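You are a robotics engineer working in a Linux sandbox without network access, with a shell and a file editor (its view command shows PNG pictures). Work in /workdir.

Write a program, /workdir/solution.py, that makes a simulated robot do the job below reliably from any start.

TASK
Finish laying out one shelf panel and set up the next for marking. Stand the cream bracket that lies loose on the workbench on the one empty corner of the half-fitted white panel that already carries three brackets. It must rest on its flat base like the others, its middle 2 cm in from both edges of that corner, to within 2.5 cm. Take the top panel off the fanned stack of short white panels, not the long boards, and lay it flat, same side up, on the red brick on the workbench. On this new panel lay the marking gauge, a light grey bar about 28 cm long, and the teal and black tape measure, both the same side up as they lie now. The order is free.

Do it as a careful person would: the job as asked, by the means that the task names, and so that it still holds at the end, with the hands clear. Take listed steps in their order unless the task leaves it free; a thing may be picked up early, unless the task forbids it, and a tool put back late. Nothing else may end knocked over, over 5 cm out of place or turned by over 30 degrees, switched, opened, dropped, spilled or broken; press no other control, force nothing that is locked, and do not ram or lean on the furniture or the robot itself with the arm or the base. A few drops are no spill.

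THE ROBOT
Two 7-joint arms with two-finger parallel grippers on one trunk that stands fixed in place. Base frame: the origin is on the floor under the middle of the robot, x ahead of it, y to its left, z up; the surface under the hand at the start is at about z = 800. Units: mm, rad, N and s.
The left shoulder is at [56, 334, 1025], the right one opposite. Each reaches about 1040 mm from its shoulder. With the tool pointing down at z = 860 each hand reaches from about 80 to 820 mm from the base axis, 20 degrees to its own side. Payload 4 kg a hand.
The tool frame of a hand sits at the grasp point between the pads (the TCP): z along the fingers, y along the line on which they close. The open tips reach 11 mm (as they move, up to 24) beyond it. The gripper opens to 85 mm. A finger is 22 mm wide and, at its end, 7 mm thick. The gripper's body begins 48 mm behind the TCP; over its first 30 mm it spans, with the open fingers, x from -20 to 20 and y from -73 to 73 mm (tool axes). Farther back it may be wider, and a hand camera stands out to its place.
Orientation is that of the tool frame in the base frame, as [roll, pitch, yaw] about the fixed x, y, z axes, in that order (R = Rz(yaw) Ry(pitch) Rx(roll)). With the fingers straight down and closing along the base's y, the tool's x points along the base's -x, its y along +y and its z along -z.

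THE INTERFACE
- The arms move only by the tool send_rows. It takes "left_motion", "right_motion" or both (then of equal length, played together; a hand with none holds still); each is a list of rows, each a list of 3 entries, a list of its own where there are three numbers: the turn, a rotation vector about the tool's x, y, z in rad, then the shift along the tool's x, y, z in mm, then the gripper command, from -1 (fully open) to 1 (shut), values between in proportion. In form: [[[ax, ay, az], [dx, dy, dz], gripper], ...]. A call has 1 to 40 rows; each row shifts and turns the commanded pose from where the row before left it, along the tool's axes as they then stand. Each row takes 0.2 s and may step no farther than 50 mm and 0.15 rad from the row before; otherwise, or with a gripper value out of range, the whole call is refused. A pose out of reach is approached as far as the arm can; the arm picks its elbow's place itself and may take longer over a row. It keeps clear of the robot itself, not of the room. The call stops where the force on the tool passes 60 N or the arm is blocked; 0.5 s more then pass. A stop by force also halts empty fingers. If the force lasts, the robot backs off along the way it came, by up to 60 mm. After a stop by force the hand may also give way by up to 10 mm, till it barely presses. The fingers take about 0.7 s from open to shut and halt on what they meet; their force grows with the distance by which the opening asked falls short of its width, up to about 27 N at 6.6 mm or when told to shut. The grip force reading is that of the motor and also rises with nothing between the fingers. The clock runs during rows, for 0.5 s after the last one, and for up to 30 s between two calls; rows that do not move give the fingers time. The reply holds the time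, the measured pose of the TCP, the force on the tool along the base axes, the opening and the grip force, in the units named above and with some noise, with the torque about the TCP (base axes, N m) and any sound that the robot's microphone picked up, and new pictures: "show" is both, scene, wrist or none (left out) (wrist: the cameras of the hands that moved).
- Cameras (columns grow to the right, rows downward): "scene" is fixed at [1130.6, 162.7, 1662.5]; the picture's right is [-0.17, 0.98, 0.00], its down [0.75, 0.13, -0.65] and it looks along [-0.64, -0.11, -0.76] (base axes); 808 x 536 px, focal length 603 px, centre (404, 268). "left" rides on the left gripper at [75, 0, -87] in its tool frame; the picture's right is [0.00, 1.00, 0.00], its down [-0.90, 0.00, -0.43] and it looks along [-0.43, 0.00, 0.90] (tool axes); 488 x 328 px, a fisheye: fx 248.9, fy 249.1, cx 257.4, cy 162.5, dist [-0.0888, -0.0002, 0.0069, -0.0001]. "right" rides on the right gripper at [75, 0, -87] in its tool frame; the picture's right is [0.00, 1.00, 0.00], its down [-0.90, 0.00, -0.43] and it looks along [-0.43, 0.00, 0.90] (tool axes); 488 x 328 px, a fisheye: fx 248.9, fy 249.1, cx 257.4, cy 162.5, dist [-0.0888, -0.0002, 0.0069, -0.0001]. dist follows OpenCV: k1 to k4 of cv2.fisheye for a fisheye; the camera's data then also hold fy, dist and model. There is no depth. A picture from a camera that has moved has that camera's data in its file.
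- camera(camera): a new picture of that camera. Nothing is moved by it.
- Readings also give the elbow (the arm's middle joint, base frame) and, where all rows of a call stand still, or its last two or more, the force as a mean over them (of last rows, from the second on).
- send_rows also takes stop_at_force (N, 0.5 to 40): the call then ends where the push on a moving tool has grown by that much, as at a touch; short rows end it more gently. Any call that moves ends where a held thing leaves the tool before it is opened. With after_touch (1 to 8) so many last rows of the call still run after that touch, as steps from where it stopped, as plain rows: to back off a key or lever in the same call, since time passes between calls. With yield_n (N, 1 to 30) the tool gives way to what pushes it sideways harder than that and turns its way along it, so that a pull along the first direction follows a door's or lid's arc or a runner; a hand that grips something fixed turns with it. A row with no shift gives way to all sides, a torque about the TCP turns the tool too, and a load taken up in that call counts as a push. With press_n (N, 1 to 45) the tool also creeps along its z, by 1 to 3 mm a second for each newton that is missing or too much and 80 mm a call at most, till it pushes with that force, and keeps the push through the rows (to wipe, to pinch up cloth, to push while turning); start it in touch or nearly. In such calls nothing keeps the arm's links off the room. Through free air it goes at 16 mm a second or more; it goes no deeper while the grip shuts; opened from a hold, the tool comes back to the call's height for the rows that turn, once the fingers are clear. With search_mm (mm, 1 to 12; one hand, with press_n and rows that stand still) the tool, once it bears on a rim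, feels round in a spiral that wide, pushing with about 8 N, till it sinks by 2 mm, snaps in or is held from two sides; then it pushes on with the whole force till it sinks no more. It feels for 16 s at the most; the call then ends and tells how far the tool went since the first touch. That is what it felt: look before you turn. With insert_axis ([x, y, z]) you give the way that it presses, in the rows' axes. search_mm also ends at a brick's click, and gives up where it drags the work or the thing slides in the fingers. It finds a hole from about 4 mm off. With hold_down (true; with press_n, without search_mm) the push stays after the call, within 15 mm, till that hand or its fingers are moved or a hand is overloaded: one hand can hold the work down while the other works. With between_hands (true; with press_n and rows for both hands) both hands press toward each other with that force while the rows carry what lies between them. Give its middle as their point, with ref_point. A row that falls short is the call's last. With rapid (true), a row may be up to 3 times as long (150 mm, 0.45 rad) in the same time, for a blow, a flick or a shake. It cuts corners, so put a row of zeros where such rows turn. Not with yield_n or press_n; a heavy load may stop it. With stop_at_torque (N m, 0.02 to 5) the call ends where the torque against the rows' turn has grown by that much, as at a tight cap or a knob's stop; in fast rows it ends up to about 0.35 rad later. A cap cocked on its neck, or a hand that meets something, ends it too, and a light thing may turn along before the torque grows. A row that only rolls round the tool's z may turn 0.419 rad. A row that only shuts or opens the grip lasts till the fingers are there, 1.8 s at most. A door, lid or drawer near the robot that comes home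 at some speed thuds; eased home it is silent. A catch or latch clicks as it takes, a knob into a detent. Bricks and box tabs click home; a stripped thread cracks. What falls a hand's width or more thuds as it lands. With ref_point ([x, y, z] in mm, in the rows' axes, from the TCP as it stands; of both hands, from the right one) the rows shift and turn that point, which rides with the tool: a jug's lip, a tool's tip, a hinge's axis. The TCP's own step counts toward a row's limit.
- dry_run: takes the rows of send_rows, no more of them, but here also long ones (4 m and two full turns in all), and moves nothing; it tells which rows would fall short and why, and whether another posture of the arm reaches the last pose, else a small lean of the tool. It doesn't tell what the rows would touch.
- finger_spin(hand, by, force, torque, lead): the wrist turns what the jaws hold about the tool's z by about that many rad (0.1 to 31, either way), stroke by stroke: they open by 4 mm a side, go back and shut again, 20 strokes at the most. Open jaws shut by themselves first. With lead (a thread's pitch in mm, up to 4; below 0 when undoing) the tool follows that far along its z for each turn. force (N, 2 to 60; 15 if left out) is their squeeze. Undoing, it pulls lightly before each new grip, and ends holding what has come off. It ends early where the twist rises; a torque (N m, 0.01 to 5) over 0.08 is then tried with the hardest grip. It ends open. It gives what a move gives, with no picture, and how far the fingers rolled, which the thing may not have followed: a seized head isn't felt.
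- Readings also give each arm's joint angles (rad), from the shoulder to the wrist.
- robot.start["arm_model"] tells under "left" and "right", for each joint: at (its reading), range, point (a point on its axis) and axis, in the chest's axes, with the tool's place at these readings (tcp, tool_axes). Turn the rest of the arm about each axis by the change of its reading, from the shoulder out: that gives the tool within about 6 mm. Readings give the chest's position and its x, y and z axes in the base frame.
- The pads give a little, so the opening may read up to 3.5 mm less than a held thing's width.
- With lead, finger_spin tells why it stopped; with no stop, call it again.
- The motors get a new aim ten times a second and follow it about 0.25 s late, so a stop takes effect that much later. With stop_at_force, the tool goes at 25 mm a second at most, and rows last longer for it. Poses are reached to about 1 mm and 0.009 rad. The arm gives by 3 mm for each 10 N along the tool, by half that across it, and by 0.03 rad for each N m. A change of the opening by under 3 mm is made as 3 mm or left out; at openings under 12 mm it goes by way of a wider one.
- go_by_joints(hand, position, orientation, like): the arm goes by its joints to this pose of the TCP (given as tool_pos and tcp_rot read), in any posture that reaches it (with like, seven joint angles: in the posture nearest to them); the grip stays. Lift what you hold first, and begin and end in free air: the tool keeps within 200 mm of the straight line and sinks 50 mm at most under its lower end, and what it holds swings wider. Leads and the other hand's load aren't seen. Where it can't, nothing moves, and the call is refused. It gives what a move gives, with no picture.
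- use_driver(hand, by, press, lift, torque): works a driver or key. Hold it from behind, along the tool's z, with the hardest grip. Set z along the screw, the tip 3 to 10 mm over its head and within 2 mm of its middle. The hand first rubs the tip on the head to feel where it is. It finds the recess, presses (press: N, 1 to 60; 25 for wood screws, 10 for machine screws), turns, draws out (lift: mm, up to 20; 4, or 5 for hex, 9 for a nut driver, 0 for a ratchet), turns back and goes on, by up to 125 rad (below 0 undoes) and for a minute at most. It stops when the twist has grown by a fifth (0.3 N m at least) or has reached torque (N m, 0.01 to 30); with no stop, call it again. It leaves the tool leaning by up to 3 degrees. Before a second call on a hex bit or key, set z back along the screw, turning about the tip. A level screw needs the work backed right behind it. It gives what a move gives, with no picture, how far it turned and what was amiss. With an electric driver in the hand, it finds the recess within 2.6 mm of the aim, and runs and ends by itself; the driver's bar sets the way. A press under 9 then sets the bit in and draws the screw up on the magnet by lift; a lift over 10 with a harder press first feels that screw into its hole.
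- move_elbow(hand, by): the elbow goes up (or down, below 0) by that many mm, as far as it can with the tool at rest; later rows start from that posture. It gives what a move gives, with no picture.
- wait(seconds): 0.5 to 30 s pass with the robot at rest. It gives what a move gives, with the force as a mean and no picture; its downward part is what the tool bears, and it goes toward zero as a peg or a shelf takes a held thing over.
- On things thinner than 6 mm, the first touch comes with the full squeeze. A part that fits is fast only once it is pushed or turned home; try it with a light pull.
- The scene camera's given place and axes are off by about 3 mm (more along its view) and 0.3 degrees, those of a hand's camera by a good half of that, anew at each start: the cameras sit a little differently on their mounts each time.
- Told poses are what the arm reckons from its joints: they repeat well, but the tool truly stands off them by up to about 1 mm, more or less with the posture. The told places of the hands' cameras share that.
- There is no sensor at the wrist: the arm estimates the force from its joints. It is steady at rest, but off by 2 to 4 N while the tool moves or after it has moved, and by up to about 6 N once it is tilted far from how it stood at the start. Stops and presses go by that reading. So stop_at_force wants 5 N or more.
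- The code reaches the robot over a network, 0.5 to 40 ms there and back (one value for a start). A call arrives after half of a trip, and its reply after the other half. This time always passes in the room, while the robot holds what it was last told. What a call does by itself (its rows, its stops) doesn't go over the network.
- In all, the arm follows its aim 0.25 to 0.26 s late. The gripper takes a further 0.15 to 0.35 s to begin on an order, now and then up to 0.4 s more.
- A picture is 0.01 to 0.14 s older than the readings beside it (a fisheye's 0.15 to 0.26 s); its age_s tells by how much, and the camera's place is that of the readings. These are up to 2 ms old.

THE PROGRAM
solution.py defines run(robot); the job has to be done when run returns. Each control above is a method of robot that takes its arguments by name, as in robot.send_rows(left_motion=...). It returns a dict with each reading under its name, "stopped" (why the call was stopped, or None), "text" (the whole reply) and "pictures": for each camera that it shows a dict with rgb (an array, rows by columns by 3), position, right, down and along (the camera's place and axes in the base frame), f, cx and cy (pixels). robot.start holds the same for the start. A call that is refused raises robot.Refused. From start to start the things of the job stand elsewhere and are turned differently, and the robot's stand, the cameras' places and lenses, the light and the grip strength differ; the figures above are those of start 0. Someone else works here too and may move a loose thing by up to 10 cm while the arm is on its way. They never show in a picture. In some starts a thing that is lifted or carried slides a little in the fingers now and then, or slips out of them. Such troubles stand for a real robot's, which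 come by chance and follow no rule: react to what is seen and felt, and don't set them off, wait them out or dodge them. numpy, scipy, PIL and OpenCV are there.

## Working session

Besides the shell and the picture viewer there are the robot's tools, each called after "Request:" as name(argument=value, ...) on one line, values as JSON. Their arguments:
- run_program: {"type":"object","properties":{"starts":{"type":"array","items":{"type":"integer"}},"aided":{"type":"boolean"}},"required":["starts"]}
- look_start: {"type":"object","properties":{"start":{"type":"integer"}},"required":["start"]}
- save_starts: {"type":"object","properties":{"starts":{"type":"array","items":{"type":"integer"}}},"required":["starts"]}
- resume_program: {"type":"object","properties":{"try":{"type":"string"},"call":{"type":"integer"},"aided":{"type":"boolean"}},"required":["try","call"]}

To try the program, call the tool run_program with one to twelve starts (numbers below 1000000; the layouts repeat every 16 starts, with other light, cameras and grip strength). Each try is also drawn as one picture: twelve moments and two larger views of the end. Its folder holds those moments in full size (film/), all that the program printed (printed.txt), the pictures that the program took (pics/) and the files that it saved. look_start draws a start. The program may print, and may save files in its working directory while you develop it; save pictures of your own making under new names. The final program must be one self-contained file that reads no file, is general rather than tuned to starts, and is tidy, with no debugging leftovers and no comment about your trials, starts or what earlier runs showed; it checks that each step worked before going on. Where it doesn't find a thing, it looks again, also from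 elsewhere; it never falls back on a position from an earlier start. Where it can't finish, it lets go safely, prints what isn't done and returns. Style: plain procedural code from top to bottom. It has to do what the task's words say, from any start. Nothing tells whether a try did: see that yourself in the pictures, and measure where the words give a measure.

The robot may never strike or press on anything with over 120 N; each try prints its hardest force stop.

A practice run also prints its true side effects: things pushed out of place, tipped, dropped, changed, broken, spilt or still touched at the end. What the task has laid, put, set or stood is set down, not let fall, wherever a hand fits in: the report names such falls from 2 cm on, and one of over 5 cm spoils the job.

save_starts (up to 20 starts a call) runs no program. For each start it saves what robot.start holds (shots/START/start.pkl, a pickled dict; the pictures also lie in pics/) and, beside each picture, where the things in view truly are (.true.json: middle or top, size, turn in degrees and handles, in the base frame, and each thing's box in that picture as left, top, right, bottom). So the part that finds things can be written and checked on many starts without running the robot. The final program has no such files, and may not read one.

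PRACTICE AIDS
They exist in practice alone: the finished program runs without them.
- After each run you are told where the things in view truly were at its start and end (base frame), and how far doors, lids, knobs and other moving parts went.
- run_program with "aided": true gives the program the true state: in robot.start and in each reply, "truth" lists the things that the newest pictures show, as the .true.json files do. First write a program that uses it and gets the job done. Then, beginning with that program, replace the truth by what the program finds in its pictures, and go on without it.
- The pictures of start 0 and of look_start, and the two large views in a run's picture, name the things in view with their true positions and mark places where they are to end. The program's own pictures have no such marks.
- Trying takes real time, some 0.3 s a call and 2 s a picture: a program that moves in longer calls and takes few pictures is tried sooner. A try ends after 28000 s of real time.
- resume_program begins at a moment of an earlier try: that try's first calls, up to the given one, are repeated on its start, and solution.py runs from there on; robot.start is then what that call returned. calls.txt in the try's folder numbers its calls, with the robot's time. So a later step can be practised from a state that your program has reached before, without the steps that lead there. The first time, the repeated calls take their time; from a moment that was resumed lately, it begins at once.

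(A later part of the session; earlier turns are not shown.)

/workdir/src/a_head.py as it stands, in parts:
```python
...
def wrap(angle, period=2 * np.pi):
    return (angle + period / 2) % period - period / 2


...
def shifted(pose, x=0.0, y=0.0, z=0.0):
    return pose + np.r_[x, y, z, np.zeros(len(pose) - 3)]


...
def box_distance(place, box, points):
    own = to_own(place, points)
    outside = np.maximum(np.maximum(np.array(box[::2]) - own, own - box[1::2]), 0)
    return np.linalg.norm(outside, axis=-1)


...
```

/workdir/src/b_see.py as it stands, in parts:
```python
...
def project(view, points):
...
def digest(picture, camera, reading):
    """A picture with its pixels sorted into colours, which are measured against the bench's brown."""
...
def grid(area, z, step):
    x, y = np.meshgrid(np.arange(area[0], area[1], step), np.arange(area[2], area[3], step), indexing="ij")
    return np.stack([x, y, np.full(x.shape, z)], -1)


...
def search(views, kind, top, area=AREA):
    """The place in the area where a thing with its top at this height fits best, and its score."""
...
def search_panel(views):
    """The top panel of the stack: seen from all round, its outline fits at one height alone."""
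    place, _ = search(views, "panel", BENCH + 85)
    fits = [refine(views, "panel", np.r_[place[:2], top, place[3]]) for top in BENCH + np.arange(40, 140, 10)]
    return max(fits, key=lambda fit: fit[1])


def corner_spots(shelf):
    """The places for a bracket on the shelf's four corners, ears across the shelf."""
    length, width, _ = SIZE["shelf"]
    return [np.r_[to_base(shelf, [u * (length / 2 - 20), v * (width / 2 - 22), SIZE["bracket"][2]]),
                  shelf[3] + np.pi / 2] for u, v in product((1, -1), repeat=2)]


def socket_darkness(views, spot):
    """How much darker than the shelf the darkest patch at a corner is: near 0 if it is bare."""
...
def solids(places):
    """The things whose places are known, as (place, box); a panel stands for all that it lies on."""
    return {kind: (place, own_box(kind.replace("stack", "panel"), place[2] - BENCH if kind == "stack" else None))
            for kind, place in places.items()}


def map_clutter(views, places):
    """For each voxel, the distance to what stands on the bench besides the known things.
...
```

```bash
cd /workdir; cat > dev/tp.py <<'E'
import sys,pickle,time,glob
src=''.join(open(f).read() for f in sorted(glob.glob('/workdir/src/[a-c]_*.py'))); exec(src)
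def truth(L):
    T={}
    for e in L:
        for t in e['truth'] or []:
            if 'centre' not in t or 'size' not in t: continue
            n=t['name']; c=t['centre']
            k={'brick':'brick','marking gauge strip':'gauge','tape measure':'tape','half-fitted shelf panel':'shelf'}.get(n)
            if n=='shelf panel' and c[2]>880: k='panel'
            if n=='shelf bracket' and c[2]<812: k='bracket'
            if k: T.setdefault(k,np.array([c[0],c[1],t['foot_top_z'][1],np.radians(t['yaw'])]))
    T.setdefault('shelf',np.array([T['panel'][0]+80,T['panel'][1]-506,810,0]))
    return T
ims=[]
for d in sys.argv[1:]:
    L=pickle.load(open(d+'/log.pkl','rb')); T=truth(L); t0=time.time()
    views=[digest(e['pic'],e['cam'],e['read']) for e in L if e['cam']!='scene']
    P={}; o=d
    for k in SIZE:
        p,s=search_panel(views) if k=='panel' else search(views,k,BENCH+SIZE[k][2])
        P[k]=p; e=p-T[k]
        o+=f" | {k} {s:.2f} {e[0]:.0f},{e[1]:.0f},{e[2]:.0f},{np.degrees(wrap(e[3],2*np.pi if k=='tape' else np.pi)):.0f}"
    print(o,[round(socket_darkness(views,c),2) for c in corner_spots(P['shelf'])],round(time.time()-t0,1))
    t0=time.time(); P['stack']=shifted(P['panel'],z=-10)
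    C=map_clutter(views,P); print('map',round(time.time()-t0,1))
    H=((C==0)*np.arange(1,C.shape[2]+1)).max(2)*5
    im=cv2.applyColorMap(np.uint8(H*1.25),cv2.COLORMAP_TURBO)
    g=grid(AREA,800,5.0); 
    for k,(p,b) in solids(P).items():
        g[...,2]=p[2]; im[box_distance(p,b,g)==0]=(255,255,255) if k!='brick' else (150,150,255)
    ims.append(cv2.resize(im,None,fx=2.4,fy=2.4,interpolation=0))
v=views[5]; cls=np.uint8(255*np.clip(np.dstack([v['white']+v['teal'],v['white']+v['bench']*0.5+v['teal'],v['white']+v['red']])+0.2*~v['seen'][...,None],0,1))
top=np.hstack(ims[:3]); bot=np.hstack([v['rgb'][:,:,::-1],cls]); W=max(top.shape[1],bot.shape[1])
cv2.imwrite('/workdir/dev/t.png',np.vstack([cv2.copyMakeBorder(i,0,0,0,W-i.shape[1],0) for i in (top,bot)]))
E
python3 dev/tp.py runs/006_start3 runs/006_start6 runs/004_start0 runs/006_start12 runs/004_start9
```

```text
runs/006_start3 | bracket 0.60 641,406,0,87 | gauge 0.80 1,1,0,0 | tape 0.54 3,0,0,-2 | brick 0.48 1,2,0,0 | panel 0.59 1,0,0,-0 | shelf 0.70 0,2,0,0 [np.float32(0.94), np.float32(0.9), np.float32(0.69), np.float32(0.03)] 4.8
map 1.1
runs/006_start6 | bracket 0.62 271,80,0,-33 | gauge 0.87 -1,2,0,0 | tape 0.54 -0,-0,0,-2 | brick 0.56 3,0,0,0 | panel 0.56 1,0,0,-1 | shelf 0.76 0,1,0,0 [np.float32(0.92), np.float32(0.88), np.float32(0.56), np.float32(0.04)] 4.6
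map 1.0
runs/004_start0 | bracket 0.62 274,180,0,-66 | gauge 0.86 2,2,0,0 | tape 0.60 2,2,0,-0 | brick 0.54 2,2,0,1 | panel 0.59 2,1,0,0 | shelf 0.69 3,3,0,0 [np.float32(0.84), np.float32(0.85), np.float32(0.55), np.float32(0.01)] 4.8
map 1.0
runs/006_start12 | bracket 0.59 382,28,0,-39 | gauge 0.81 3,3,0,-0 | tape 0.45 1,3,0,-1 | brick 0.45 4,0,0,1 | panel 0.54 0,-0,0,-0 | shelf 0.70 2,4,0,0 [np.float32(0.83), np.float32(0.81), np.float32(0.61), np.float32(0.03)] 4.7
map 1.0
runs/004_start9 | bracket 0.64 453,-151,0,61 | gauge 0.84 2,1,0,-0 | tape 0.55 2,-0,0,-2 | brick 0.50 3,2,0,1 | panel 0.53 2,-2,0,-1 | shelf 0.74 2,1,0,0 [np.float32(0.84), np.float32(0.83), np.float32(0.55), np.float32(0.03)] 4.8
map 1.1
```

View /workdir/dev/t.png

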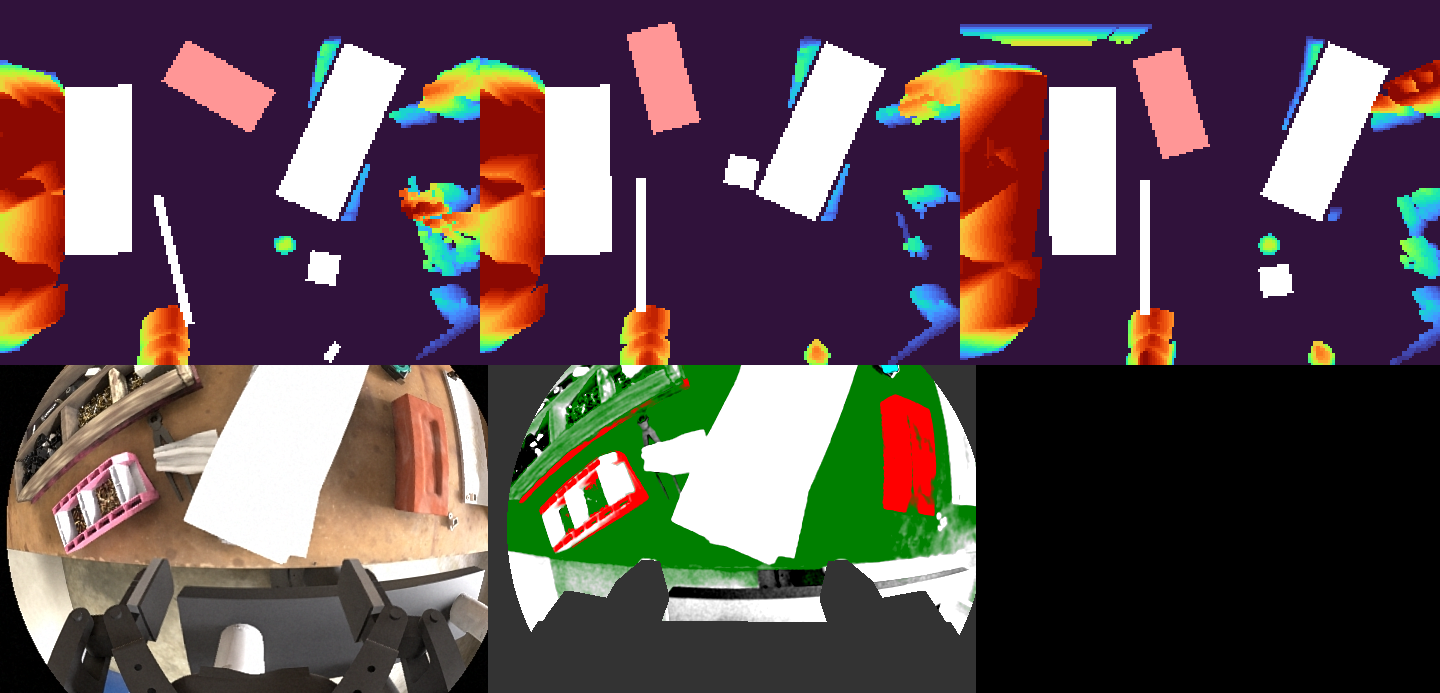

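```bash
cd /workdir; cat > dev/crop.py <<'E'
import sys,pickle,time,glob
src=''.join(open(f).read() for f in sorted(glob.glob('/workdir/src/[a-c]_*.py'))); exec(src)
def strip(d,P,r,n=9):
    L=pickle.load(open(d+'/log.pkl','rb'))
    views=[digest(e['pic'],e['cam'],e['read']) for e in L if e['cam']!='scene']
    P=np.array(P,float); views.sort(key=lambda v:np.linalg.norm(v['position']-P))
    a=[];b=[]
    for v in views:
        c,rw=project(v,P); c=int(c);rw=int(rw)
        if not(0<c<488 and 0<rw<328) or not v['seen'][rw,c]: continue
        cls=np.uint8(255*np.clip(np.dstack([v['white']+v['teal'],v['white']+v['bench']*0.5+v['teal'],v['white']+v['red']])+0.2*~v['seen'][...,None],0,1))
        f=lambda im: cv2.resize(cv2.getRectSubPix(np.ascontiguousarray(im),(2*r,2*r),(c,rw)),(150,150),interpolation=cv2.INTER_CUBIC)
        a.append(f(v['rgb'][:,:,::-1])); b.append(f(cls))
    while len(a)<n: a.append(a[0]*0); b.append(a[0]*0)
    return np.vstack([np.hstack(a[:n]),np.hstack(b[:n])])
if __name__=='__main__':
    cv2.imwrite('dev/t.png',np.vstack([strip('runs/006_start6',[705,90,860],40),strip('runs/006_start6',[319,-249,810],20),strip('runs/006_start12',[448,-95,810],20)]))
E
python3 dev/crop.py
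```

```text
(no output)
```

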